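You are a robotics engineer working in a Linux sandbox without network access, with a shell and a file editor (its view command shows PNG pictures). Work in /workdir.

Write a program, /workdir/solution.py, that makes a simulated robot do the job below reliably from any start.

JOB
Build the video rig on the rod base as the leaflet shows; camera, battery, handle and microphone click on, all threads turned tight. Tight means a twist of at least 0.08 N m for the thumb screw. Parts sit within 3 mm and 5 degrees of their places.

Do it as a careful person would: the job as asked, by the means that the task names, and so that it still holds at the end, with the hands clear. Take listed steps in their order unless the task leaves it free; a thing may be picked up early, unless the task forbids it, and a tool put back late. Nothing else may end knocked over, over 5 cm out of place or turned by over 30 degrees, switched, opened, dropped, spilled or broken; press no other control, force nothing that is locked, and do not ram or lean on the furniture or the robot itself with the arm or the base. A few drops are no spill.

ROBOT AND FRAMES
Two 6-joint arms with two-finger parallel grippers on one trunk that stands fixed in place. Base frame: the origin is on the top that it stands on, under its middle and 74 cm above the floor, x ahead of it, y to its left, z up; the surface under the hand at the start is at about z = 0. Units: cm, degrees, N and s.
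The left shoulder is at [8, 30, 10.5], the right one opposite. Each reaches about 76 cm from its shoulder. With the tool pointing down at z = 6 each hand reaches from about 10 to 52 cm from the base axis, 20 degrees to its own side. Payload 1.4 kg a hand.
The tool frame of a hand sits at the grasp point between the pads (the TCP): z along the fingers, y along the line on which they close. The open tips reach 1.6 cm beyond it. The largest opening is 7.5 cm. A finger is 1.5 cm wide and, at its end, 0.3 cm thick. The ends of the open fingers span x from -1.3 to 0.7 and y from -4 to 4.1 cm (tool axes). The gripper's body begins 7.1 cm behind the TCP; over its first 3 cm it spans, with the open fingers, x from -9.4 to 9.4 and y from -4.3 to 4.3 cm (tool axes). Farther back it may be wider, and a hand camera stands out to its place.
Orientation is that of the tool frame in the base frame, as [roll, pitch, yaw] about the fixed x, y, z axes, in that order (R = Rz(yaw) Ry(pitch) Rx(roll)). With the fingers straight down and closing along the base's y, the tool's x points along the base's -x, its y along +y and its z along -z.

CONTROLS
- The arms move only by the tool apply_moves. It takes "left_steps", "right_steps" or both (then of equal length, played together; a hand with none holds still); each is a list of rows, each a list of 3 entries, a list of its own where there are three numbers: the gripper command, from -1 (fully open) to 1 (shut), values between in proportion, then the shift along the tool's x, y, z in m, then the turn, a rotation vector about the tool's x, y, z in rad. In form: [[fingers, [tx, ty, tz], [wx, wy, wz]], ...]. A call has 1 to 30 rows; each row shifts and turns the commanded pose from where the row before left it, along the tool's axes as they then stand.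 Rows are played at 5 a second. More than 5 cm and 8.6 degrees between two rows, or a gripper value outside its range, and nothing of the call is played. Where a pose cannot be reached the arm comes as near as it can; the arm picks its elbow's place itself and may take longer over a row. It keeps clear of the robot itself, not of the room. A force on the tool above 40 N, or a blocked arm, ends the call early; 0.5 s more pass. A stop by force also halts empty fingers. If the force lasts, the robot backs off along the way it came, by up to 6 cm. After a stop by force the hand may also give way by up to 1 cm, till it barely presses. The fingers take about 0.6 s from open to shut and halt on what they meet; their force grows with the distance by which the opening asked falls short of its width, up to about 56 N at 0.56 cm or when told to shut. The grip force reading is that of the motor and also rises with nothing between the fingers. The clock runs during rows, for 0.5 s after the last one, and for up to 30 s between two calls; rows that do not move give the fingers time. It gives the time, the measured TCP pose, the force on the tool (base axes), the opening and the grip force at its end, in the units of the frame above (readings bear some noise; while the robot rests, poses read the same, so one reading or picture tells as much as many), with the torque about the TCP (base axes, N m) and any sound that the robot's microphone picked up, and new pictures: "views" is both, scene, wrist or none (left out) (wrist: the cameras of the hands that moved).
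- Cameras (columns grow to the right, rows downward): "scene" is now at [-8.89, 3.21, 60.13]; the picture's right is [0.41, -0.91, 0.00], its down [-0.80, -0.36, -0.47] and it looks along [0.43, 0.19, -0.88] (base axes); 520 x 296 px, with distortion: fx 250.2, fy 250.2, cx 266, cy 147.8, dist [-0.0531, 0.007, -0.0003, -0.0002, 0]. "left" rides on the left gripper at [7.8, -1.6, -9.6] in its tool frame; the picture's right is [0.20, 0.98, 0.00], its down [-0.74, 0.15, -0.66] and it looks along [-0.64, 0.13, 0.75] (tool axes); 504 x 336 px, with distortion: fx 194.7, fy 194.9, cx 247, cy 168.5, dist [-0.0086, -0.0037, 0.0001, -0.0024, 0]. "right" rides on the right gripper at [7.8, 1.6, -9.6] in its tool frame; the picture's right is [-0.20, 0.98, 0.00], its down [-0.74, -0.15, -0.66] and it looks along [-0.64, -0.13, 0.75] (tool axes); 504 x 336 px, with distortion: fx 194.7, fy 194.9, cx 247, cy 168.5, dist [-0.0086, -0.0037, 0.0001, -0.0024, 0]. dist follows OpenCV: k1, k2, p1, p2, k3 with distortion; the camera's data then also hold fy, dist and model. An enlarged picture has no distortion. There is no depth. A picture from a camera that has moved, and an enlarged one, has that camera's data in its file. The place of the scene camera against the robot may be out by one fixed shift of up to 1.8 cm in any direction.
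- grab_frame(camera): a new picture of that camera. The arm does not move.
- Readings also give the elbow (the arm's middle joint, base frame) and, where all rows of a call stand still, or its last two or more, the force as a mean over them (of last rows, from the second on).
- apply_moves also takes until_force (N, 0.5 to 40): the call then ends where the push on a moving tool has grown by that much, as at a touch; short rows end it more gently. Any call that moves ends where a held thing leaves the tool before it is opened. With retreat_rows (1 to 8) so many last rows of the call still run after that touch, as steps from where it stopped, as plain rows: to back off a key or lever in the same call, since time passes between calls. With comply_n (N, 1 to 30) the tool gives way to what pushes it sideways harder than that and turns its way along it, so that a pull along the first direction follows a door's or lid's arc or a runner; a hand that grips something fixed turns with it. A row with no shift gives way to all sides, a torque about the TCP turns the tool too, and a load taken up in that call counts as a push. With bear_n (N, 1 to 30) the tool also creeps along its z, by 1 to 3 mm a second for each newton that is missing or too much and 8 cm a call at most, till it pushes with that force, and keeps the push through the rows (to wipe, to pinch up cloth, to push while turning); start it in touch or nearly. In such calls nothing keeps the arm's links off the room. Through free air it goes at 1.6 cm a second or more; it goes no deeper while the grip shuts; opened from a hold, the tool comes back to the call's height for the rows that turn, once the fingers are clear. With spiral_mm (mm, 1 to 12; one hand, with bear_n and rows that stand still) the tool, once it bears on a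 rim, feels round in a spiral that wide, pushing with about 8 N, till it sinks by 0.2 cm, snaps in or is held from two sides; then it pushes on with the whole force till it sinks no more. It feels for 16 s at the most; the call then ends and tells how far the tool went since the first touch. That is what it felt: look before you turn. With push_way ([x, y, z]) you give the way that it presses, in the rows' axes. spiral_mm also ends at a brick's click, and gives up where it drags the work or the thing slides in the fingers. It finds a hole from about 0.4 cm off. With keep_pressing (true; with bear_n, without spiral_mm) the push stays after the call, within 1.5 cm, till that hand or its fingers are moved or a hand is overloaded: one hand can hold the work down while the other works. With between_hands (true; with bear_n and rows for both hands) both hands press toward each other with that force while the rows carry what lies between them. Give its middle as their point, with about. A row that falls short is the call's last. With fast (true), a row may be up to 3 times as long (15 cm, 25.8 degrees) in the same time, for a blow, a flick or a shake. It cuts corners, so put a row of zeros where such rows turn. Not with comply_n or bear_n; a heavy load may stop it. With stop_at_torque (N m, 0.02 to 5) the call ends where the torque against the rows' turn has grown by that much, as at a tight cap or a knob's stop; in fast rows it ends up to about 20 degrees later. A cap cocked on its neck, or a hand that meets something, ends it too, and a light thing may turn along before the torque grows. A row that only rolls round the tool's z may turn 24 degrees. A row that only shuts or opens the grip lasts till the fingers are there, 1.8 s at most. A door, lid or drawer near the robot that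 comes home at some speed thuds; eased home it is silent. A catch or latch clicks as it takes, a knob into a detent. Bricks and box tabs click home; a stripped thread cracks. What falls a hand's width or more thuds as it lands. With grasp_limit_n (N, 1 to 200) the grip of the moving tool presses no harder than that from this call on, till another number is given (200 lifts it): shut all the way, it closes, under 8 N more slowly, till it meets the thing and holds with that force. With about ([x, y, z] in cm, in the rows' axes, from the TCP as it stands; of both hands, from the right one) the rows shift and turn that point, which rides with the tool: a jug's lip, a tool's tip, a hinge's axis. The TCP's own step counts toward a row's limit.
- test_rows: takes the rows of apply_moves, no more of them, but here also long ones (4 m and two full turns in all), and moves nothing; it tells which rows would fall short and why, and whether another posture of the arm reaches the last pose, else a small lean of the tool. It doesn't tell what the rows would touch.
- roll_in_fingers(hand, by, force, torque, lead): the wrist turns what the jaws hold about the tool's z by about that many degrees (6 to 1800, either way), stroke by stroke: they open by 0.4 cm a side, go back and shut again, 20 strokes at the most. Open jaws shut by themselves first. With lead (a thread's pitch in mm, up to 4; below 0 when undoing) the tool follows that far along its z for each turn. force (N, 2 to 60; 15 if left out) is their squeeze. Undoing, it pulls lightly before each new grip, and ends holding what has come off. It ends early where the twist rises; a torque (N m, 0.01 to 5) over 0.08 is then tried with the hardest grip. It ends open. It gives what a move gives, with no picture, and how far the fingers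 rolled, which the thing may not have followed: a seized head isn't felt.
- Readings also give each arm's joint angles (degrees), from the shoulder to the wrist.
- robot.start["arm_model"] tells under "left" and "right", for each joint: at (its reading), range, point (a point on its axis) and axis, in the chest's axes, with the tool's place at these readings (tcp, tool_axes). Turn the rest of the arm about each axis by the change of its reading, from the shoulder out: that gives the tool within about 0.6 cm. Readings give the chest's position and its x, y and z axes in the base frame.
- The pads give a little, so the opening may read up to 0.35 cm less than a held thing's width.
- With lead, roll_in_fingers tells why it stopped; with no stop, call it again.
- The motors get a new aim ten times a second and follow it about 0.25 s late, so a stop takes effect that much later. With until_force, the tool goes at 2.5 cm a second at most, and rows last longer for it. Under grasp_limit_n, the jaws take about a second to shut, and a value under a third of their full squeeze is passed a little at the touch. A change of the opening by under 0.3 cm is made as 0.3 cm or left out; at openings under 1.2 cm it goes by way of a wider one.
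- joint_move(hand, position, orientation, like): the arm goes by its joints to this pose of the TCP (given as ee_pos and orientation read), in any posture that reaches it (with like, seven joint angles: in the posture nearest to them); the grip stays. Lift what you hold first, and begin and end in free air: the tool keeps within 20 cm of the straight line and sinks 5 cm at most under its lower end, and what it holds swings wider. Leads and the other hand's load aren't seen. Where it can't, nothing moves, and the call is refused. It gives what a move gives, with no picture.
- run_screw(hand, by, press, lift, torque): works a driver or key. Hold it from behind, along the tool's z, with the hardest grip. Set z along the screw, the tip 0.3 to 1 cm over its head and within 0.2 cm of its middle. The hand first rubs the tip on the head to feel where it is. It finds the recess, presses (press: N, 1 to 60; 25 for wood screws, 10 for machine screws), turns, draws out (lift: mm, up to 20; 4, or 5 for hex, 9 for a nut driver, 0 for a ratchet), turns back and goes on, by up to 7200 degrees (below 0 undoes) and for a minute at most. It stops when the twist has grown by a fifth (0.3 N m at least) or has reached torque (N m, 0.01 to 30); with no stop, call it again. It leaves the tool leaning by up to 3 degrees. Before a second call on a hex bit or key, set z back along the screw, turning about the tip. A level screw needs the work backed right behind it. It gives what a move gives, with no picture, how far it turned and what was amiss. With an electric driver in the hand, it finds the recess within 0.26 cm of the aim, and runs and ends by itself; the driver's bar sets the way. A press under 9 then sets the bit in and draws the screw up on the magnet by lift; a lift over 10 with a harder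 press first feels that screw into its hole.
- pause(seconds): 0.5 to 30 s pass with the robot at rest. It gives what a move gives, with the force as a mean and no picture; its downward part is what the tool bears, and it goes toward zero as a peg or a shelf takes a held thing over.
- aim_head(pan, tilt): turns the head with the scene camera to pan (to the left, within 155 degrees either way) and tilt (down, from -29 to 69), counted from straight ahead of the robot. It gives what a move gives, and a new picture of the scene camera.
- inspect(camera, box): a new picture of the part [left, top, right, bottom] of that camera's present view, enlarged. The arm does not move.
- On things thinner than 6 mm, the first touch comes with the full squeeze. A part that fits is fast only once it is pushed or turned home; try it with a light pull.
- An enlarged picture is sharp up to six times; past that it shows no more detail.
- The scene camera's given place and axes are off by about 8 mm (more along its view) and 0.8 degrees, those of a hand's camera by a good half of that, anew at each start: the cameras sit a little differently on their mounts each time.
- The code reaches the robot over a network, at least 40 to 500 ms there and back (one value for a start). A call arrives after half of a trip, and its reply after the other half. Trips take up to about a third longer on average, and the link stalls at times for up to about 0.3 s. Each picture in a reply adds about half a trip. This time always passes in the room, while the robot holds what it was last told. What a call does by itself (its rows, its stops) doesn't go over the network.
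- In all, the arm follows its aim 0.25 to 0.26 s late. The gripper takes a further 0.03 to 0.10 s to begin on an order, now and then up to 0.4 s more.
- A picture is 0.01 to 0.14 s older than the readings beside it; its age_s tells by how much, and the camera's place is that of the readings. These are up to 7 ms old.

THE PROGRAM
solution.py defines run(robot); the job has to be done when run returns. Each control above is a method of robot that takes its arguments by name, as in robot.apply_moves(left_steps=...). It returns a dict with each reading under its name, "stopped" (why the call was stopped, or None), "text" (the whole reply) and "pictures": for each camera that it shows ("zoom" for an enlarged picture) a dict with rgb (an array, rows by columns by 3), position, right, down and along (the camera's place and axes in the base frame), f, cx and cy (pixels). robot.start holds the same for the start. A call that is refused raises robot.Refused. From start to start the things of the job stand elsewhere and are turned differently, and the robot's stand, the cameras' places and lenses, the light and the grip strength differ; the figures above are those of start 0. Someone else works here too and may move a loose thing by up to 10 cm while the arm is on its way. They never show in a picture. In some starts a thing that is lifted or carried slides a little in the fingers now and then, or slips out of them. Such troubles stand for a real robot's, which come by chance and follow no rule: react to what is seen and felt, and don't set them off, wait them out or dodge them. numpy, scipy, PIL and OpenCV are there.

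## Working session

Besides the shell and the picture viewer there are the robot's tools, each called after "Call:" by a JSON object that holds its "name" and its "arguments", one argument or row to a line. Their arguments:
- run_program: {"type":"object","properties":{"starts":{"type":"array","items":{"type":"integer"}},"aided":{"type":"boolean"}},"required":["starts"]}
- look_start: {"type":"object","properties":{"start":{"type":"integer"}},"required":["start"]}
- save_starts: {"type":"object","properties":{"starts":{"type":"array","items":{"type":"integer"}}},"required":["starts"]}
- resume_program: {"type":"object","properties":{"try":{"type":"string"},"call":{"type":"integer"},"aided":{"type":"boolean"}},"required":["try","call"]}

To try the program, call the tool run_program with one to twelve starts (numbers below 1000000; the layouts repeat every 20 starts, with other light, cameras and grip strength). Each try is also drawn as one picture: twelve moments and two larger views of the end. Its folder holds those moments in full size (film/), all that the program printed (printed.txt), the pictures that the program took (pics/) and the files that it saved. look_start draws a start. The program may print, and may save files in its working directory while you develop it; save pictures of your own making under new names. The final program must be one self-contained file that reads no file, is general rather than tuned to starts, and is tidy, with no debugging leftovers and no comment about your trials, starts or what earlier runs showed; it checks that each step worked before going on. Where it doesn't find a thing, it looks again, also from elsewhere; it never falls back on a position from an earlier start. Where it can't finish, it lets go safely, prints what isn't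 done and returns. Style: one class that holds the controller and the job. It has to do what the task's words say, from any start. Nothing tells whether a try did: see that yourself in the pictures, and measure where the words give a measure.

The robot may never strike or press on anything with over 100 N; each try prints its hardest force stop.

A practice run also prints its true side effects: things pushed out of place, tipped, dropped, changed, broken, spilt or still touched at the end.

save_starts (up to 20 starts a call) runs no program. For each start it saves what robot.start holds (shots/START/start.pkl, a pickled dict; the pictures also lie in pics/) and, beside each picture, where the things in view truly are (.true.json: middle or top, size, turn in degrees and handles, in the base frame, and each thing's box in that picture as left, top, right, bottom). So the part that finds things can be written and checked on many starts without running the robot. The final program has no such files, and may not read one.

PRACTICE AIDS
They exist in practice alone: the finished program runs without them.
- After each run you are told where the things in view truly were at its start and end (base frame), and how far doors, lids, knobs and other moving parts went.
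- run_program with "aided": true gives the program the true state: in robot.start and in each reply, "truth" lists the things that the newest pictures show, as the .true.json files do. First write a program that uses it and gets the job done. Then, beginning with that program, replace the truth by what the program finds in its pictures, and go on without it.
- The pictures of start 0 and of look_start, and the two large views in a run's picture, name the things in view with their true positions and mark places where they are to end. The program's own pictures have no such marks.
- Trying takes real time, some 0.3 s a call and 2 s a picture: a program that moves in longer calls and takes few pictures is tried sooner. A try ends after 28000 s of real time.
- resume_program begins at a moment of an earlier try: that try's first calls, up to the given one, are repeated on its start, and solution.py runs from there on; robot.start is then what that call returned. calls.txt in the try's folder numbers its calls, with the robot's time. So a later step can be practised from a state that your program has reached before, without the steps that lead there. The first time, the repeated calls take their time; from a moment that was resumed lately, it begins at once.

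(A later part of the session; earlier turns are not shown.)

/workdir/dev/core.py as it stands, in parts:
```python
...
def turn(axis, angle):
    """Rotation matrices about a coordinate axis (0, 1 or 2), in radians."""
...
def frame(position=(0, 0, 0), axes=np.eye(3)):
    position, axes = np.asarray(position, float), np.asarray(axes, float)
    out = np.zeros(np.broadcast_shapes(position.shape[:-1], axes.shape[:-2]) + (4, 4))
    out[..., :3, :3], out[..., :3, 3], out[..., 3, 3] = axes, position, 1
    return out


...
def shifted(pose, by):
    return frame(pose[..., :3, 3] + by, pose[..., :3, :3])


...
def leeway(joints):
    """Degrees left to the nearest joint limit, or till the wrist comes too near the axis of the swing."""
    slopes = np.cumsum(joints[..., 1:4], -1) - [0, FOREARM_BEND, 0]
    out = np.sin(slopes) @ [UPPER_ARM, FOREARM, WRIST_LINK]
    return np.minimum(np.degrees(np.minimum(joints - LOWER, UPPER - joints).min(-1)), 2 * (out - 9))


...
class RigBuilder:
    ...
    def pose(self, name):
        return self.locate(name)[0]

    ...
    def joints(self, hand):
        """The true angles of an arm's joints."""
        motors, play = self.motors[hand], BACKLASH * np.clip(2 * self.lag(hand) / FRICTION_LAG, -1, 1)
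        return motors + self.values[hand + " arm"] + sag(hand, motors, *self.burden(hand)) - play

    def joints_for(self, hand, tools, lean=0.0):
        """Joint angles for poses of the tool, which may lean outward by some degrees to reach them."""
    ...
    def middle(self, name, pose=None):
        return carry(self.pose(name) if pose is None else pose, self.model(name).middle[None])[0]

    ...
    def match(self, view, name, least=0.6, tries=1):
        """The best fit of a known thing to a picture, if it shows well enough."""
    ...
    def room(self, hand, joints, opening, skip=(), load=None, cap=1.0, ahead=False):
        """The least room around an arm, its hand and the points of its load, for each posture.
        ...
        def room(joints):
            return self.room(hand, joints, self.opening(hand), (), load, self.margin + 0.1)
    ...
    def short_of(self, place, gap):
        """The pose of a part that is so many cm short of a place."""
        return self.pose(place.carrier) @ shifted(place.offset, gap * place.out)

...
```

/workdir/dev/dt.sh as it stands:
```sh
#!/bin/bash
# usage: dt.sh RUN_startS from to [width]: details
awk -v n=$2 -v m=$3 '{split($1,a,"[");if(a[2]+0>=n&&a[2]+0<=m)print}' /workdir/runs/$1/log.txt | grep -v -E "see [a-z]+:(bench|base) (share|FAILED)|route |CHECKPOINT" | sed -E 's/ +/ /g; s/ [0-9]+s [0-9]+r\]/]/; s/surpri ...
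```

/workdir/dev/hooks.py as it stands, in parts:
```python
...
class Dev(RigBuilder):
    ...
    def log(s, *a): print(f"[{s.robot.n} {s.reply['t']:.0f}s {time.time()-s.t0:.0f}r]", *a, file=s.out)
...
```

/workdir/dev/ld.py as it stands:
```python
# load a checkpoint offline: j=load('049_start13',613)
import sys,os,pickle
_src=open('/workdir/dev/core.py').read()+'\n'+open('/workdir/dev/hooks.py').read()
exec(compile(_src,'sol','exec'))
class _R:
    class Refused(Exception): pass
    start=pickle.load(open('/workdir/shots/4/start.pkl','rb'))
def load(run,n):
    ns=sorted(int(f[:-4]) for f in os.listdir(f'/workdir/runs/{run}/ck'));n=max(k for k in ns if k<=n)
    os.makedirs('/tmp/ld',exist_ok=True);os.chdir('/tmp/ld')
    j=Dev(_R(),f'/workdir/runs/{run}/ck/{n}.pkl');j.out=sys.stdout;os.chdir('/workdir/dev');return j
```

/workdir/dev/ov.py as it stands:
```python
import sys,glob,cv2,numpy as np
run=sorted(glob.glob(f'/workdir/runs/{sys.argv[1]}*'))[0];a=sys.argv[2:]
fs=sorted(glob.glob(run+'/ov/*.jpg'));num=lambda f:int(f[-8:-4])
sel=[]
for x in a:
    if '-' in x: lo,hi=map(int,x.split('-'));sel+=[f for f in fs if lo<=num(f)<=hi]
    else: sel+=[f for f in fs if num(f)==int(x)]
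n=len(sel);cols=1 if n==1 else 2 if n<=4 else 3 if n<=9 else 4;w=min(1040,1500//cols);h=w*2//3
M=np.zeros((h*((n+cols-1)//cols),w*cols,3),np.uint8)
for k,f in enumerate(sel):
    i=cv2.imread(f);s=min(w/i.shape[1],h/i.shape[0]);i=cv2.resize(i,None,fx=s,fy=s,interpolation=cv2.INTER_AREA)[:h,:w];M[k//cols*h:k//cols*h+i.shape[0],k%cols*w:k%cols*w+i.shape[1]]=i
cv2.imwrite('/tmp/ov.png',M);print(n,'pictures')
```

```bash
cd /workdir/dev; python3 t59.py 056_start53 | cut -c9-160 | sed -n 3,22p; ./dt.sh 056_start53 135 200 190 | grep "advance\|rod\|settle" | head -40;  python3 ov.py 056_start53 142-172
```

```text
149 l est [-2.92 17.55  3.39] yaw 0.0 pitch -0.2 true [-2.9 17.5  3.4] 0.0 2 [2.6, 4.1] err [-0.02  0.05 -0.01] next 5.2
153 l est [-3.04 16.65  2.85] yaw -0.1 pitch 0.2 true [-3.  16.6  2.8] 0.0 2 [2.0, 3.7] err [-0.04  0.05  0.05] next 5.2
160 l est [-3.03 15.65  3.15] yaw 0.2 pitch 0.3 true [-3.  15.7  3.1] 1.0 2 [2.2, 4.0] err [-0.03 -0.05  0.05] next 5.42
168 l est [-3.14 15.94  3.11] yaw 0.1 pitch 0.1 true [-3.1 16.   2.9] 0.0 3 [1.9, 4.0] err [-0.04 -0.06  0.21] next 5.46
177 l est [-3.13 16.64  2.91] yaw 0.2 pitch 1.8 true [-3.  16.6  2.9] 0.0 3 [1.9, 3.9] err [-0.13  0.04  0.01] next 5.46
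187 l est [-3.03 16.04  3.07] yaw 0.2 pitch -0.2 true [-3.  16.1  2.9] 0.0 2 [1.9, 3.9] err [-0.03 -0.06  0.17] next 5.36
194 l est [-2.94 15.98  2.96] yaw 0.3 pitch 0.4 true [-2.9 16.   2.7] 1.0 4 [1.6, 3.9] err [-0.04 -0.02  0.26] next 5.37
202 l est [-3.1  16.    3.12] yaw 0.1 pitch 0.2 true [-3.  16.   2.8] 0.0 4 [1.6, 4.0] err [-0.1   0.    0.32] next 5.43
211 l est [-3.06 16.68  2.92] yaw 0.3 pitch 2.9 true [-2.9 16.7  2.8] 1.0 4 [1.6, 4.0] err [-0.16 -0.02  0.12] next 5.43
222 l est [-2.97 15.97  3.05] yaw 0.2 pitch 0.8 true [-2.9 16.   2.9] 0.0 3 [1.9, 3.9] err [-0.07 -0.03  0.15] next 5.4
230 l est [-3.23 15.97  3.08] yaw 0.4 pitch -0.3 true [-3.1 16.   2.8] 1.0 3 [1.8, 3.8] err [-0.13 -0.03  0.28] next 5.32
238 l est [-3.05 15.94  3.21] yaw 0.3 pitch 1.2 true [-3. 16.  3.] 1.0 4 [1.8, 4.1] err [-0.05 -0.06  0.21] next 5.35
246 l est [-2.96 15.97  2.96] yaw 0.4 pitch 0.5 true [-2.9 16.   2.7] 1.0 3 [1.5, 3.8] err [-0.06 -0.03  0.26] next 5.34
255 l est [-2.87 16.75  2.72] yaw 0.6 pitch 2.4 true [-2.8 16.8  2.7] 1.0 3 [1.6, 3.8] err [-0.07 -0.05  0.02] next 5.34
259 l est [-2.88 17.68  3.  ] yaw 0.4 pitch 0.2 true [-2.8 17.7  2.9] 1.0 2 [2.1, 3.7] err [-0.08 -0.02  0.1 ] next 5.34
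263 l est [-3.12 16.71  2.98] yaw -0.4 pitch -0.0 true [-3.  16.7  2.9] 0.0 1 [2.1, 3.7] err [-0.12  0.01  0.08] next 5.34
269 l est [-3.16 15.9   3.16] yaw 0.3 pitch 0.2 true [-3.1 15.9  3. ] 1.0 2 [2.1, 3.9] err [-0.06  0.    0.16] next 5.35
276 l est [-3.07 15.95  3.15] yaw 0.3 pitch 0.6 true [-3.  16.   2.9] 1.0 3 [1.9, 4.0] err [-0.07 -0.05  0.25] next 5.32
285 l est [-3.07 16.54  3.11] yaw 0.3 pitch 2.0 true [-2.9 16.5  3. ] 1.0 3 [2.0, 4.1] err [-0.17  0.04  0.11] next 5.32
298 l est [-3.04 15.84  3.1 ] yaw 0.1 pitch 0.3 true [-3.  15.8  3. ] 1.0 2 [2.1, 3.9] err [-0.04  0.04  0.1 ] next 5.49
[135] see left:rod 1 share 0.86 n 144 sur 4.0 moved 0.21cm 0.3deg colour 0.81
[137] see left:rod 1 share 0.84 n 116 sur 0.5 moved 0.04cm 0.3deg colour 0.83
[140] settle in 2 [-0.07 0.01 -0.08] 0.10
[145] see left:rod 1 share 0.77 n 97 sur 1.7 moved 0.10cm 0.2deg colour 0.77
[145] see scene:rod 1 share 0.76 n 120 sur 4.8 moved 0.10cm 0.2deg colour 0.74
[145] PLAN rod 1 5.4s 6>l7:0.1
[145] PUT rod 1 left near rod [-3.03 10.5 3.02 -0. 0. 0.]
[149] see left:rod 1 share 0.81 n 98 sur 0.4 moved 0.09cm 0.2deg colour 0.71
[149] see scene:rod 1 share 0.82 n 90 sur 4.9 moved 0.10cm 0.2deg colour 0.65
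[150] settle in 1 [-0.04 -0.06 -0.18] 0.19
[153] see left:rod 1 share 0.83 n 98 sur 1.0 moved 0.01cm 0.0deg colour 0.71
[153] see scene:rod 1 share 0.94 n 92 sur 1.0 moved 0.01cm 0.0deg colour 0.62
[155] settle in 2 [-0.03 -0.01 -0.04] 0.06
[156] advance to 4.85 got 5.20 lag [-0.18 0.07 0.18 -0.69 0.5 0.09] F [0.7, 0.3, 0.2] side [-0.04 -0.01 0.13] [0.64 0.15 0.42]
[160] see left:rod 1 share 0.79 n 92 sur 1.1 moved 0.05cm 0.6deg colour 0.73
[160] see scene:rod 1 share 0.98 n 65 sur 1.4 moved 0.05cm 0.6deg colour 0.59
[163] settle in 2 [-0.03 -0.04 -0.02] 0.06
[164] advance to 4.85 got 5.42 lag [-0.24 0.08 -0.07 -0.87 0.82 -0.28] F [-0.6, 1.2, -0.6] side [-0.14 -0.02 0.06] [1.12 0.3 0.13]
[168] see left:rod 1 share 0.82 n 96 sur 2.6 moved 0.11cm 1.2deg colour 0.71
[168] see scene:rod 1 share 0.98 n 68 sur 6.9 moved 0.11cm 1.2deg colour 0.63
[169] ACROSS rod 1
[177] see right:rod 1 share 0.95 n 138 sur 4.9 moved 0.17cm 1.6deg colour 0.54
[177] see left:rod 1 share 0.85 n 95 sur 2.0 moved 0.16cm 1.7deg colour 0.68
[177] see scene:rod 1 share 0.98 n 51 sur 0.5 moved 0.16cm 1.6deg colour 0.50
[182] settle in 1 [-0. -0.01 -0.04] 0.05
[183] advance to 4.85 got 5.46 lag [-0.29 -0.15 -0.01 -0.78 0.94 -0.16] F [-0.1, -0.1, -0.9] side [-0.09 -0.02 -0.02] [1.26 0.35 0.32]
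[187] see left:rod 1 share 0.82 n 99 sur 3.0 moved 0.13cm 1.6deg colour 0.71
[187] see scene:rod 1 share 0.99 n 68 sur 5.7 moved 0.12cm 1.6deg colour 0.60
[189] settle in 1 [0.04 -0.01 0.01] 0.04
[190] advance to 4.85 got 5.36 lag [-0.35 0.01 -0.02 -0.52 0.69 -0.15] F [1.0, 1.0, 0.6] side [0.01 -0.02 -0.09] [0.85 0.1 0.37]
[194] see left:rod 1 share 0.82 n 100 sur 1.5 moved 0.08cm 0.6deg colour 0.72
[194] see scene:rod 1 share 0.97 n 64 sur 7.2 moved 0.08cm 0.6deg colour 0.62
[197] settle in 2 [0. 0.01 -0.02] 0.02
[198] advance to 4.85 got 5.37 lag [-0.28 -0.05 -0.11 -0.52 0.74 -0.31] F [0.6, 1.7, -0.4] side [-0.15 -0.02 0.05] [0.97 0.19 0.14]
14 pictures
```

View /tmp/ov.png

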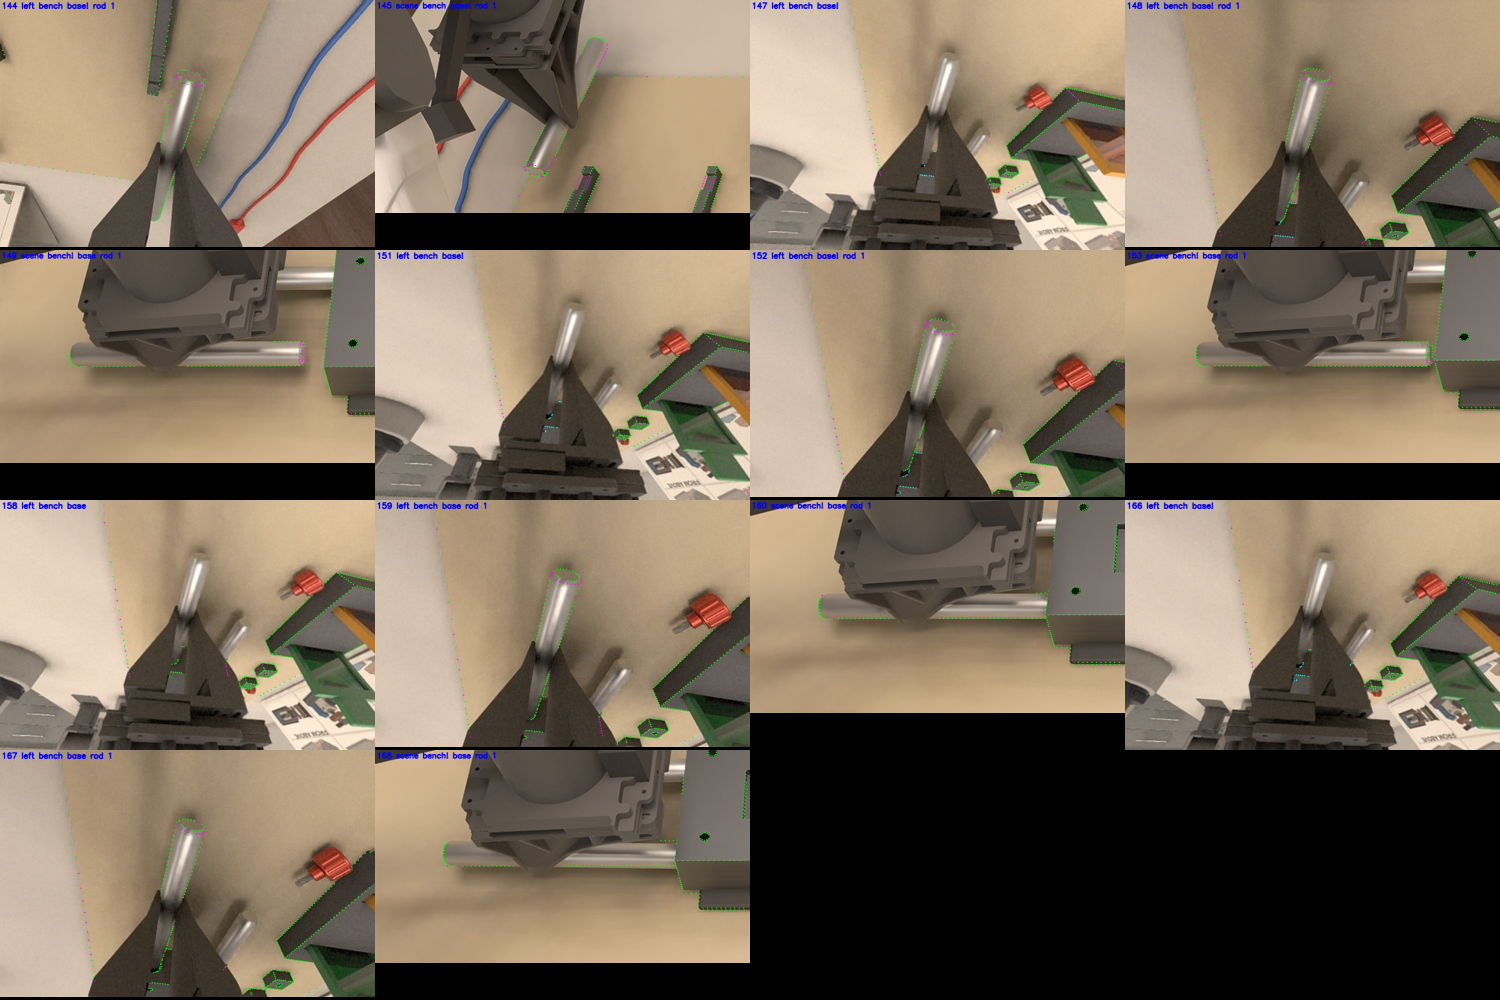

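```bash
cd /workdir/dev; python3 - <<'EOF'
import re,glob,collections
R=collections.defaultdict(list)
for f in sorted(glob.glob('/workdir/runs/05[06]_*/log.txt')+glob.glob('/workdir/runs/049_*/log.txt')):
    t=open(f).read()
    for seg in re.split(r'(?=\] PUT )',t)[1:]:
        m=re.match(r'\] PUT (.*?) (left|right) (.*?) \[',seg)
        seg=re.split(r'\] (?:LEFT|TROUBLE|PICK)',seg)[0]
        a=re.findall(r'advance to (\S+) got (\S+)',seg)
        if not a: continue
        first=a[0][0];n=sum(x==first for x,_ in a)
        if m.group(3)=='None' and float(first)<-.4: continue
        R[m.group(1).rstrip(' 12')+(' seat' if m.group(3)=='None' else '')].append(n)
for k,v in R.items(): print(k,len(v),sorted(collections.Counter(v).items()))
EOF
./dt.sh 056_start37 250 520 170 | grep "PUT\|PICK\|advance\|TROUBLE\|VERIFY\|LEFT\|DONE\|stop_at\|see left:thumb\|see right:thumb" | awk 'NR<14 || NR>55' | head -70
```

```text
rod 79 [(1, 54), (2, 2), (3, 10), (4, 1), (6, 1), (7, 1), (8, 2), (9, 8)]
thumb screw seat 17 [(1, 13), (2, 1), (3, 3)]
thumb screw 68 [(1, 41), (2, 19), (3, 6), (4, 2)]
lens support 34 [(1, 27), (2, 6), (3, 1)]
camera 34 [(1, 34)]
hood 34 [(1, 24), (2, 7), (3, 2), (5, 1)]
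green filter 33 [(1, 30), (2, 2), (3, 1)]
orange filter 33 [(1, 29), (2, 2), (3, 2)]
battery 33 [(1, 33)]
handle 32 [(1, 32)]
microphone 36 [(1, 33), (2, 2), (3, 1)]
[255] PICK scr 1 right w 1.9 grasp [0. 0. 1.85] [0. 0. -1.]
[274] PUT scr 1 right far scr [2.99 7.37 5.19 -0. 0. -0.]
[288] advance to 0.25 got 0.55 lag [-0.04 0.17 0.38 -0.32 -0.14 -0.07] F [0.4, -0.1, 1.5] side [0. 0.05 -0.] [0.12 -0.23 0.01]
[291] play right 7 {'stop_at_torque': 0.1} lag [-0.41 0.57 -0.28 0.1 -0.01 0.66] F [2.6, 2.8, 0.4] w 1.78 []
[296] play right 7 {'stop_at_torque': 0.1} lag [-0.36 0.87 -0.87 0.56 -0.36 0.66] F [0.8, 0.5, 0.3] w 1.8 []
[301] play right 7 {'stop_at_torque': 0.1} lag [-0.34 0.59 -0.15 0.05 0.26 0.78] F [-3.0, -2.7, -0.1] w 1.8 []
[306] play right 7 {'stop_at_torque': 0.1} lag [-0.24 0.69 -0.59 0.25 -0.06 0.85] F [-2.4, -4.1, 0.3] w 1.8 []
[311] play right 7 {'stop_at_torque': 0.1} lag [-0.27 0.06 0.42 -0.42 0.21 0.57] F [-1.6, -3.1, 0.9] w 1.8 []
[316] play right 7 {'stop_at_torque': 0.1} lag [-0.08 1.29 -1.45 0.83 0.17 0.94] F [-2.9, -4.8, 0.3] w 1.8 []
[321] play right 7 {'stop_at_torque': 0.1} lag [-0.59 0.72 -0.35 0.12 -0.48 0.77] F [-1.8, -2.0, -0.3] w 1.8 []
[326] play right 7 {'stop_at_torque': 0.1} lag [-0.57 0.47 -0.01 -0.16 -0.39 0.68] F [-2.5, -5.2, -0.7] w 1.8 []
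[331] play right 7 {'stop_at_torque': 0.1} lag [-0.48 0.14 0.14 -0.21 -0.1 0.44] F [-2.3, -2.5, -0.4] w 1.8 []
[336] play right 7 {'stop_at_torque': 0.1} lag [-0.3 0.7 -0.42 0.27 0.04 0.75] F [-2.0, -2.0, -0.5] w 1.8 []
```

```bash
cd /workdir/dev; grep -c "stop_at_torque" ../runs/05[06]_*/log.txt | sed 's/.*runs.//; s/.log.txt//' | tr '\n' ' '; echo; grep -h "stop_at_torque" ../runs/056_*/log.txt | awk '{print $5,$6}' | sort | uniq -c | sort -k3 -n | tr '\n' ';'; echo;  grep -h "stop_at_torque" ../runs/050_*/log.txt | awk '{print $5,$6}' | sort | uniq -c | sort -k3 -n| tr '\n' ';'; echo; ./dt.sh 056_start37 430 520 170 | grep "PUT\|PICK\|advance\|TROUBLE\|VERIFY\|LEFT\|DONE\|stop_at" | head -40; cat > t61.py <<'EOF'
from ld import *
j=load('056_start37',300);hand='right';name='thumb screw 1';place=j.entered[name].to
turns = frame(axes=turn(2, np.radians(np.arange(0, 360, 7.5))) @ turn(1, np.pi))
seat = j.short_of(place, 0)[:3, 3];middle = seat * [1, 1, 0] + (j.pose(name)[2, 3] + 1.85) * Z
turns = turns[np.argsort(j.joints_for(hand, shifted(turns, middle))[:, 5])]
P = j.joints_for(hand, shifted(turns, middle))
print(np.degrees(P[:,5]).round());print(leeway(P).round());print(j.room(hand,P,3.0,[name]).round(2));print(np.degrees(j.joints(hand)))
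print({n:j.middle(n).round(1).tolist() for n in j.parts})
EOF
python3 t61.py
```

```text
050_start20:22 050_start22:20 050_start24:20 050_start25:21 050_start27:20 050_start28:37 050_start29:20 050_start30:22 050_start31:23 050_start33:20 050_start34:21 050_start38:20 056_start21:20 056_start23:0 056_start32:21 056_start35:31 056_start36:21 056_start37:56 056_start39:20 056_start46:21 056_start47:22 056_start53:21 056_start58:22 056_start60:20 
     30 right 7;     16 right 8;     60 right 30;    169 left 30;
     12 left 12;      8 left 13;      4 left 14;    103 right 30;    139 left 30;
[431] play right 7 {'stop_at_torque': 0.1} lag [-0.37 0.59 -0.23 0.03 -0.06 0.64] F [-2.3, -1.4, 0.9] w 1.78 []
[436] play right 7 {'stop_at_torque': 0.1} lag [-0.34 0.86 -0.55 0.24 -0.01 0.82] F [-3.3, -5.9, 0.2] w 1.78 []
[438] TROUBLE the scr 1 did not come tight ['fit', 'fit', 'fetch', 'bring', 'put', 'put', 'finish', 'screw_in']
[448] VERIFY scr 1 True [3.02 7.35 5.38 -0. -0. 0.] error 0.51 [([47.9, -14.2, 2.0], 21.0, 103), ([33.0, 4.4, 5.4], 90.0, 0)]
[463] play right 8 {'stop_at_torque': 0.1} lag [-0.3 0.41 -0.23 0.13 0.2 0.5] F [-0.5, -0.1, 0.1] w 1.78 []
[468] play right 8 {'stop_at_torque': 0.1} lag [-0.19 0.19 -0.02 -0.31 -0.1 0.49] F [-4.0, -5.0, 0.1] w 1.8 []
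[473] play right 8 {'stop_at_torque': 0.1} lag [-0.35 0.43 -0.03 0.07 0.52 0.76] F [-3.1, -4.0, -0.5] w 1.8 []
[478] play right 8 {'stop_at_torque': 0.1} lag [-0.24 0.99 -0.79 0.28 -0.23 0.68] F [-0.6, -0.7, 0.5] w 1.8 []
[483] play right 8 {'stop_at_torque': 0.1} lag [-0.37 0.53 -0.42 0.38 0.41 0.84] F [-1.8, -2.5, -0.2] w 1.78 []
[488] play right 8 {'stop_at_torque': 0.1} lag [-0.27 0.85 -0.9 0.37 -0.24 0.76] F [-0.2, -1.4, -0.2] w 1.8 []
[493] play right 8 {'stop_at_torque': 0.1} lag [-0.39 0.58 -0.46 0.18 -0.07 0.89] F [-0.8, -1.5, 0.2] w 1.8 []
[498] play right 8 {'stop_at_torque': 0.1} lag [-0.28 0.56 -0.46 0.07 -0.05 0.75] F [-2.8, -6.0, -0.7] w 1.78 []
[503] play right 8 {'stop_at_torque': 0.1} lag [-0.26 0.52 -0.34 -0.04 -0.14 0.78] F [-1.8, -2.7, 0.1] w 1.8 []
[508] play right 8 {'stop_at_torque': 0.1} lag [-0.3 1.09 -1.28 0.83 -0.08 0.58] F [-0.5, -0.9, -0.2] w 1.8 []
[513] play right 8 {'stop_at_torque': 0.1} lag [-0.28 1.28 -1.44 1.06 0.24 0.79] F [-2.0, -2.3, 0.1] w 1.78 []
[519] play right 8 {'stop_at_torque': 0.1} lag [-0.42 0.57 -0.26 0.07 -0.25 0.48] F [1.8, 2.4, 0.1] w 1.78 []
[-180. -171. -163. -155. -146. -138. -130. -122. -114. -107.  -99.  -91.  -84.  -76.  -69.  -62.  -55.  -48.  -41.  -34.  -27.  -20.  -13.   -7.    0.    7.   14.   21.
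   28.   35.   41.   48.   55.   63.   70.   77.   84.   92.  100.  107.  115.  123.  131.  139.  147.  155.  164.  172.]
[-67. -58. -50. -42. -33. -25. -17.  -9.  -1.   6.   9.   8.   7.   6.   5.   4.   3.   1.   0.  -0.  -1.  -2.  -3.  -3.  -3.  -3.  -3.  -2.  -1.  -0.   1.   2.   3.
   4.   5.   6.   7.   8.   9.   6.  -2. -10. -18. -26. -34. -42. -51. -59.]
[1. 1. 1. 1. 1. 1. 1. 1. 1. 1. 1. 1. 1. 1. 1. 1. 1. 1. 1. 1. 1. 1. 1. 1. 1. 1. 1. 1. 1. 1. 1. 1. 1. 1. 1. 1. 1. 1. 1. 1. 1. 1. 1. 1. 1. 1. 1. 1.]
[  57.5    32.72   74.19   73.51   -0.91 -106.5 ]
{'green filter': [13.1, 15.2, 5.8], 'orange filter': [13.1, 20.8, 5.8], 'camera': [-8.3, -25.7, 3.7], 'hood': [-4.5, 41.4, 6.1], 'battery': [17.4, -30.3, 2.8], 'handle': [21.1, -19.8, 2.0], 'lens support': [16.0, 43.5, 2.8], 'microphone': [18.6, 0.6, 2.0], 'rod 1': [3.0, 10.4, 3.0], 'rod 2': [-3.0, 10.5, 3.0], 'thumb screw 1': [3.0, 7.4, 5.7], 'thumb screw 2': [17.9, -11.3, 2.0], 'base': [0.0, -0.0, 2.8]}
```

```bash
cd /workdir; cp -r src src_056; wc -l src/*; cat src/g_hands.py
```

```text
   498 src/a_geo.py
   182 src/b_arm.py
   307 src/c_parts.py
   487 src/d_belief.py
   225 src/e_move.py
   209 src/f_plan.py
   359 src/g_hands.py
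   275 src/h_job.py
  2542 total

    # ------------------------------------------------------------ taking and leaving

    def regard(self, name, *cameras, carrier=None, least=0.6):
        """Look closely at a part and at what is around it; tells whether the part was seen."""
        views = [self.take(camera, self.outline_of(name, 2.0), 6.0 if camera == "scene" else 3.0) for camera in cameras]
        self.observe_bench(views)
        for other in {carrier, self.parents[name]} & set(PARTS) & set(self.parts):
            self.doubt(other, 0.02, 0.1)
            self.follow(views, other, SLIPS[:1])
        carried = self.parents[name] in HANDS and name not in self.entered
        return self.follow(views, name, SLIPS if carried else SLIPS[:2], least)

    def review(self, name, hand, carrier=None):
        """Look at a part and its place with a hand's camera and the head's; tells whether the part was seen."""
        self.observe_bench([self.take(hand)])
        return self.regard(name, hand, "scene", carrier=carrier)

    def confirm(self, name):
        """Look at a part with the free hands' cameras, from several sides if need be; tells whether it was seen.

        A loose part that does not show as expected is looked for afresh around there.
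        """
        middle, used = self.middle(name), []
        for hand in sorted(2 * HANDS, key=lambda hand: SIDE[hand] * (self.values["stand"][1, 3] - middle[1])):
            if self.held(hand) or not self.peer(hand, middle, 23, used):
                continue
            if self.regard(name, hand, "scene", least=0.7) and self.regard(name, hand, least=0.75):
                return True
            if name not in self.entered and self.shows(hand, name) > 0.6:
                self.refuted[name] = carry(self.pose(name), self.model(name).solids[self.parts[name].key].middle[None])[0]
                self.forget(name)
                self.search([self.take(hand)], [name])
                return name in self.parts and self.regard(name, hand, "scene")
        self.park(*HANDS)
        return self.regard(name, "scene", least=0.75)

    def seize(self, name, move):
        """Close a hand on a part."""
        hand, kind = move.hand, self.parts[name]

        def tool(back):
            return self.pose(name) @ move.grasp @ frame(-back * Z)
        self.set_fingers(hand, kind.opening(move.width))
        self.travel(hand, self.joints_for(hand, tool(APPROACH), 16))
        for back in (2.0, 0.0):
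            self.doubt(name, 0.1, 0.5)
            before = tool(0)
            seen = self.regard(name, hand, *{self.parents[name]} & set(HANDS), least=kind.faintest + 0.25)
            if not seen or max(np.divide(apart(before, tool(0)), (1.5, 20))) > 1:
                raise RuntimeError(f"the {name} is not where it was")
            self.slide(hand, self.within_reach(hand, tool(back), 8), 0.6, 16)
        self.settle(hand, self.within_reach(hand, tool(0), 8), 0.1)
        self.set_fingers(hand, 0, grasp_limit_n=200)
        self.handled.add(name)
        if self.opening(hand) < EMPTY or abs(self.opening(hand) + 0.1 - move.width) > 0.3 + 0.05 * move.width:
            self.set_fingers(hand, kind.opening(move.width))
            raise RuntimeError(f"the fingers did not close on the {name}")
        self.attach(name, hand)
        offset = to_twist(self.values[name] @ move.grasp) * [1, 0, 1, 0, 1, 0]
        play = (0.02, 0.15) if kind.firm else (0.1, 2)
        self.add(name, hand, from_twist(offset) @ inverse(move.grasp), looseness(kind, np.eye(4), *play))
        self.doubt(name, 0.1, 2)

    def pick(self, name, move):
        """Take a part from where it lies or from the other hand."""
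        giver = self.parents[name]
        self.seize(name, move)
        if giver in HANDS:
            self.relax(*HANDS)
            self.set_fingers(giver, self.parts[name].opening(self.opening(giver) + 0.1))
            self.withdraw(giver)
        else:
            self.relax(move.hand)
            self.slide(move.hand, shifted(self.pose(move.hand), 3.5 * Z), 0.6, 16)
        self.doubt(name, 0.1, 1.5)
        self.regard(name, move.hand, giver if giver in HANDS else "scene")

    def withdraw(self, hand):
        self.slide(hand, self.pose(hand) @ frame(-APPROACH * Z), 0.8, 16)

    def hand_over(self, name, move):
        """Hold a part out and take it with the other hand."""
        giver = self.parents[name]
        self.travel(giver, self.meeting(name, giver, inverse(self.values[name]), move.grasp))
        self.doubt(name, 0.15, 2.5)
        self.regard(name, giver, "scene")
        self.pick(name, move)

    def short_of(self, place, gap):
        """The pose of a part that is so many cm short of a place."""
        return self.pose(place.carrier) @ shifted(place.offset, gap * place.out)

    def gap(self, name, place):
        """How many cm a part is short of a place."""
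        return (self.middle(name, self.relation(name, place.carrier)[0]) - self.middle(name, place.offset)) @ place.out

    def tool_at(self, name, place, gap):
        """The tool's pose that sets a held part straight before its place, which is near by."""
        if apart(self.pose(name), self.short_of(place, gap))[1] > 12:
            raise RuntimeError(f"the {name} has turned in the fingers")
        return shifted(self.short_of(place, gap), place.aside) @ inverse(self.values[name])

    def front(self, name, place):
        """The points of a part that go first into a place."""
        points = self.model(name).points
        ahead = points @ (place.out @ place.offset[:3, :3])
        return points[ahead < ahead.min() + 0.3]

    def line_up(self, name, place, gap, tolerance):
        """Bring the front of a held part right before its opening."""
        self.settle(self.parents[name], self.tool_at(name, place, place.depth + gap), tolerance,
                    carry(self.values[name], self.front(name, place)), place.out)

    def advance(self, name, place, gap, step):
        """Ease a held part toward its place, and give the gap that is left."""
        hand = self.parents[name]
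        self.shake(hand, self.line(hand, self.tool_at(name, place, gap), step), 1.4, 5)
        return self.gap(name, place)

    def has_slid(self, name, hold):
        return max(np.divide(apart(hold, inverse(self.values[name])), (0.6, 6))) > 1

    def present(self, name, place):
        """Carry a part to just before its place; tells whether it still lies in the fingers as planned."""
        hand, hold = self.parents[name], inverse(self.values[name])
        self.travel(hand, self.joints_for(hand, self.short_of(place, place.depth + 1.5) @ hold))
        self.doubt(name, 0.15, 2.5)
        self.review(name, hand, place.carrier)
        if self.has_slid(name, hold):
            return False
        self.line_up(name, place, 0.7, 1.0)
        if not self.review(name, hand, place.carrier) and place.depth:
            raise RuntimeError(f"the {name} is not to be seen in the fingers")
        return True

    def look_across(self, name, place):
        """Have the other hand's camera look at a part and its opening from the side."""
        hand = self.parents[name]
        point = carry(self.pose(name), self.front(name, place)).mean(0)
        along = unit(point - self.pose(hand + " camera")[:3, 3])
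        if any(self.peer(other_hand(hand), point, reach, [], along) for reach in (23, 28, 33)):
            self.observe_bench([self.take(other_hand(hand))])
            self.regard(name, other_hand(hand), hand, "scene", carrier=place.carrier)
            self.park(other_hand(hand))

    def enter(self, name, place):
        """Ease the front of a held part into its opening; where it catches, look again and try beside that.

        Tells whether it is in, or else has to be taken anew.
        """
        hand, hold, first = self.parents[name], inverse(self.values[name]), unit(np.cross(place.out, X))
        stages = [(0.65, min(0.3, place.depth / 4))] + [(1.3, 0.75)] * int(place.depth > 2)
        for attempt, radius in enumerate(3 * [0] + 3 * [0.13] + 3 * [0.2]):
            angle = np.radians(120 * attempt + 60 * (attempt // 6))
            place.aside = radius * (np.cos(angle) * first + np.sin(angle) * np.cross(place.out, first))
            self.line_up(name, place, 0.35, 0.06)
            if all(self.advance(name, place, place.depth - push, 0.2) < place.depth - need for push, need in stages):
                return True
            self.relax(hand)
            self.doubt(name, 0.05, 1.5)
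            self.review(name, hand, place.carrier)
            self.retreat(name, place)
            if self.has_slid(name, hold):
                return False
            if attempt in (1, 4):
                self.doubt(name, 0.1, 1.0)
                self.look_across(name, place)
        raise RuntimeError(f"the {name} did not go in")

    def retreat(self, name, place):
        """Draw a held part straight out of its opening."""
        hand, left = self.parents[name], place.depth + 0.6 - self.gap(name, place)
        if left > 0:
            self.shake(hand, self.line(hand, shifted(self.pose(hand), left * unit(place.way)), 0.4), 1.4, 5)
        self.entered.pop(name, None)

    def put(self, name, move):
        """Set a held part down at a place, or fit it there; tells whether it got so far."""
        self.relabel(name, move.turn)
        move.grasp = move.turn @ move.grasp
        move.to.aside = np.zeros(3)
        if not self.present(name, move.to) or move.to.depth and not self.enter(name, move.to):
            return False
        if move.to.step:
            self.entered[name] = move
        self.finish(name, move.to)
        self.leave(name, move)
        return True

    def finish(self, name, place, allowance=-0.04):
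        """Take a part that has entered its place the rest of the way."""
        kind = PARTS[name] if place.step else None
        if kind == "screw":
            return self.screw_in(name, place)
        if place.depth > 2 and not self.deepen(name, place):
            return
        if kind in ("support", "hood", "green", "orange"):
            self.trim(name, place, allowance)
        else:
            self.advance(name, place, -0.8 if kind == "rod" else -0.3 if place.depth else -0.45, 0.5)

    def trim(self, name, place, allowance):
        """Shift a part that is only slid on till it is seen at its place; this also straightens the rods in their bores."""
        rider = name if place.carrier == "base" else place.carrier
        aim = allowance - 0.3 * (PARTS[name] != "support")
        for _ in range(5):
            self.advance(name, place, aim, 0.4)
            self.doubt(name, 0.05, 0.5)
            if rider != name:
                self.doubt(rider, 0.12, 0.8)
            self.regard(name, self.parents[name], "scene", carrier=place.carrier)
            short = self.gap(name, place) - allowance if rider == name else 0
            aside = self.middle(rider, self.relation(rider, "base")[0])[0]
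            if abs(short) < 0.07 and abs(aside) < 0.05:
                break
            aim = np.clip(aim - short, allowance - 1, allowance + 1)
            place.aside = (place.aside - aside * X).clip(-0.45, 0.45)

    def deepen(self, name, place):
        """Feed a part in bit by bit; where it sticks, ease off and see how it lies.

        Tells whether it is all but home, or else had better be let go and taken again.
        """
        hand, stalls = self.parents[name], 0
        if PARTS[name] in ("rod", "green", "orange"):
            self.set_fingers(hand, 0, grasp_limit_n=6)
        for _ in range(12):
            aim = max(self.gap(name, place) - 1.3, 0)
            stalls = stalls + 1 if self.advance(name, place, aim, 0.4) > aim + 0.6 else 0
            if stalls:
                self.relax(hand)
                self.doubt(name, 0.1, 2.0)
                self.review(name, hand, place.carrier)
                if stalls > 1 and PARTS[name] == "rod" and self.gap(name, place) < place.depth - 1.2:
                    return False
                self.advance(name, place, min(self.gap(name, place) + 0.5, place.depth - 0.6), 0.3)
            elif aim < 0.4:
                return True
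        raise RuntimeError(f"the {name} sticks")

    def release(self, name, place):
        """Take it that a part now rests at a place, where it may have sunk in."""
        gap = min(self.gap(name, place), 0.2 if place.out[2] else np.inf)
        pose = shifted(place.offset, gap * place.out)
        play = (0.04 + 0.2 * place.out, 0.7) if place.depth > 2 else (0.15, 2.5)
        self.add(name, place.carrier, pose, looseness(self.parts[name], pose, *play))

    def leave(self, name, move):
        """Let go of a part at its place and see where it has come to rest."""
        hand = move.hand
        if self.held(hand):
            self.release(name, move.to)
            self.relax(hand)
            self.set_fingers(hand, 0, grasp_limit_n=3)
            self.set_fingers(hand, self.parts[name].opening(move.width))
        self.withdraw(hand)
        if not self.review(name, hand):
            raise RuntimeError(f"the {name} did not stay where it was put")
        if not move.to.depth:
            self.ground(name)
            if not self.lies_steadily(name):
                raise RuntimeError(f"the {name} has toppled")

    # ------------------------------------------------------------ fastening

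    def screw_in(self, name, place):
        """Run a thumb screw down stroke by stroke, then have its twist measured."""
        hand, kind = self.parents[name], self.parts[name]
        turns = frame(axes=turn(2, np.radians(np.arange(0, 360, 7.5))) @ turn(1, np.pi))
        for stroke in range(30):
            seat = self.short_of(place, 0)[:3, 3]
            middle = seat * [1, 1, 0] + (self.pose(name)[2, 3] + 1.85) * Z
            turns = turns[np.argsort(self.joints_for(hand, shifted(turns, middle))[:, 5])]
            postures = self.joints_for(hand, shifted(turns, middle))
            free = np.flatnonzero((leeway(postures) > 3) & (self.room(hand, postures, 3.0, [name]) > 0.3))
            spans = [span for span in np.split(free, np.flatnonzero(np.diff(free) > 1) + 1) if len(span) > 3]
            if not spans:
                raise RuntimeError(f"no room to turn the {name}")
            span = min(spans, key=lambda span: np.abs(postures[span, 5] - self.joints(hand)[5]).min())[:30]
            self.wind(hand, postures, span[0])
            self.set_fingers(hand, 0, grasp_limit_n=20)
            path = self.joints_for(hand, shifted(turns[span], middle - np.outer(np.linspace(0.1, 0.25, len(span)), Z)))
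            rows = self.rows(hand, path, np.sign(np.gradient(path, axis=0)) * FRICTION_LAG)
            resisted = self.play({hand: rows}, stop_at_torque=0.1) or self.lag(hand)[5] > np.radians(1)
            if stroke == 0:
                self.add(name, "base", shifted(place.offset, (middle - seat - 1.85) * Z), looseness(kind, np.eye(4), 0.05, 2))
            self.set_fingers(hand, 3.0)
            self.doubt(name, 0.1, 2.5)
            if not self.regard(name, hand):
                raise RuntimeError(f"the {name} is not in its hole")
            if self.gap(name, place) < (0.15 if resisted else 0) and self.tighten(hand, postures, span[len(span) // 3]):
                return self.tight.add(name)
        raise RuntimeError(f"the {name} did not come tight")

    def wind(self, hand, postures, index):
        """Turn the wrist through some postures, from the nearest one to this one."""
        now = np.abs(postures[:, 5] - self.joints(hand)[5]).argmin()
        self.drive(hand, postures[np.linspace(now, index, abs(now - index) + 1).round().astype(int)])

    def tighten(self, hand, postures, index):
        """Twist a thumb screw on from one of some postures; tells whether the twist rose well above what counts as tight."""
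        self.wind(hand, postures, index)
        self.settle(hand, self.values["stand"] @ skeleton(hand, postures[index])[2] @ self.values[hand], 0.1)
        reply = self.note(self.robot.roll_in_fingers(hand=hand, by=120, force=15, torque=0.14, lead=0.8))
        self.aims[hand] = self.motors[hand]
        self.set_fingers(hand, 3.0, grasp_limit_n=200)
        return "rose to the torque" in (reply["stopped"] or "")

    def pressing_pose(self, name, spot, tried):
        """The hand and the tool's pose that set the lowest corner of the fingertips on a spot and bend the arm least."""
        yaw, lean, side = np.radians(corners(np.arange(-180, 180, 15), np.arange(-45, 46, 5), np.arange(-45, 46, 5))).T
        axes = turn(2, yaw) @ turn(1, np.pi - lean) @ turn(0, side)
        tips = FINGERTIP - TIP_CORNER * np.clip(4 * axes[:, 2], -1, 1)
        tools, offers = frame(spot - np.einsum("nij,nj->ni", axes, tips), axes), []
        for hand in HANDS:
            joints, above = self.joints_for(hand, tools), self.joints_for(hand, shifted(tools, 2.5 * Z))
            lags = lags_for(hand, joints, 30)
            costs = np.degrees(np.abs(lags).max(1)) + 40 * (1 + axes[:, 2, 2])
            costs += 2 * np.linalg.norm(above - self.joints(hand), axis=1) + 30 * tried.count(hand)
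            order = np.argsort(costs)
            order = order[np.min([leeway(at[order]) for at in (joints, above, joints + lags)], 0) > 0.5][:150]
            if len(order):
                clear = ((self.room(hand, joints[order], 0.0, [name], None, 1.0, True) > 0.6)
                         & (self.room(hand, self.joints_for(hand, shifted(tools[order], 0.3 * Z)), 0.0, (), None, 1.0, True) > 0.12))
                offers += [(costs[index], hand, tools[index]) for index in order[clear][:1]]
        if not offers:
            raise RuntimeError(f"no way to press on the {name}")
        return min(offers, key=lambda offer: offer[0])[1:]

    def clicked(self, name):
        """Whether as many snaps have been heard as there are parts that click on, up to this one."""
        return self.snaps > list(PRESS_POINTS).index(name)

    def click(self, name, tried):
        """Press a part straight down with the fingertips, harder and harder, till it is heard to snap."""
        hand, tool = self.pressing_pose(name, carry(self.pose(name), np.array([PRESS_POINTS[name]]))[0], tried)
        tried.append(hand)
        held_at = inverse(self.pose(name)) @ tool
        self.travel(hand, self.joints_for(hand, shifted(tool, 2.5 * Z)))
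        self.set_fingers(hand, 0, grasp_limit_n=200)
        self.review(name, hand)
        tool = self.pose(name) @ held_at
        self.settle(hand, shifted(tool, 0.6 * Z), 0.1, FINGERTIP[None], Z)
        self.shake(hand, self.line(hand, shifted(tool, -0.8 * Z), 0.3), 1.4, 5)
        posture, touch, force = self.joints(hand), self.pose(hand), 4
        while not self.clicked(name) and force < 34 and np.linalg.norm((self.pose(hand) - touch)[:2, 3]) < 1.0:
            self.push(hand, posture, np.r_[np.linspace(force, force + 5, 4), 2 * [force + 5]])
            force += 5
        self.push(hand, posture, np.linspace(force, 0, 8))
        self.slide(hand, shifted(self.pose(hand), 2.5 * Z), 0.6, 16)
        self.doubt(name, 0.15, 1.0)
        if not self.review(name, hand) and not self.clicked(name):
            raise RuntimeError(f"the {name} did not stay on its seat")

    def push(self, hand, posture, forces):
        lags = np.outer(forces, lags_for(hand, posture, 1))
        lags *= np.minimum(1, np.where(lags > 0, UPPER - posture, posture - LOWER).clip(0.01) / np.abs(lags).clip(1e-6)).min(1)[:, None]
        self.play({hand: self.rows(hand, np.array(len(forces) * [posture]), lags)})
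```

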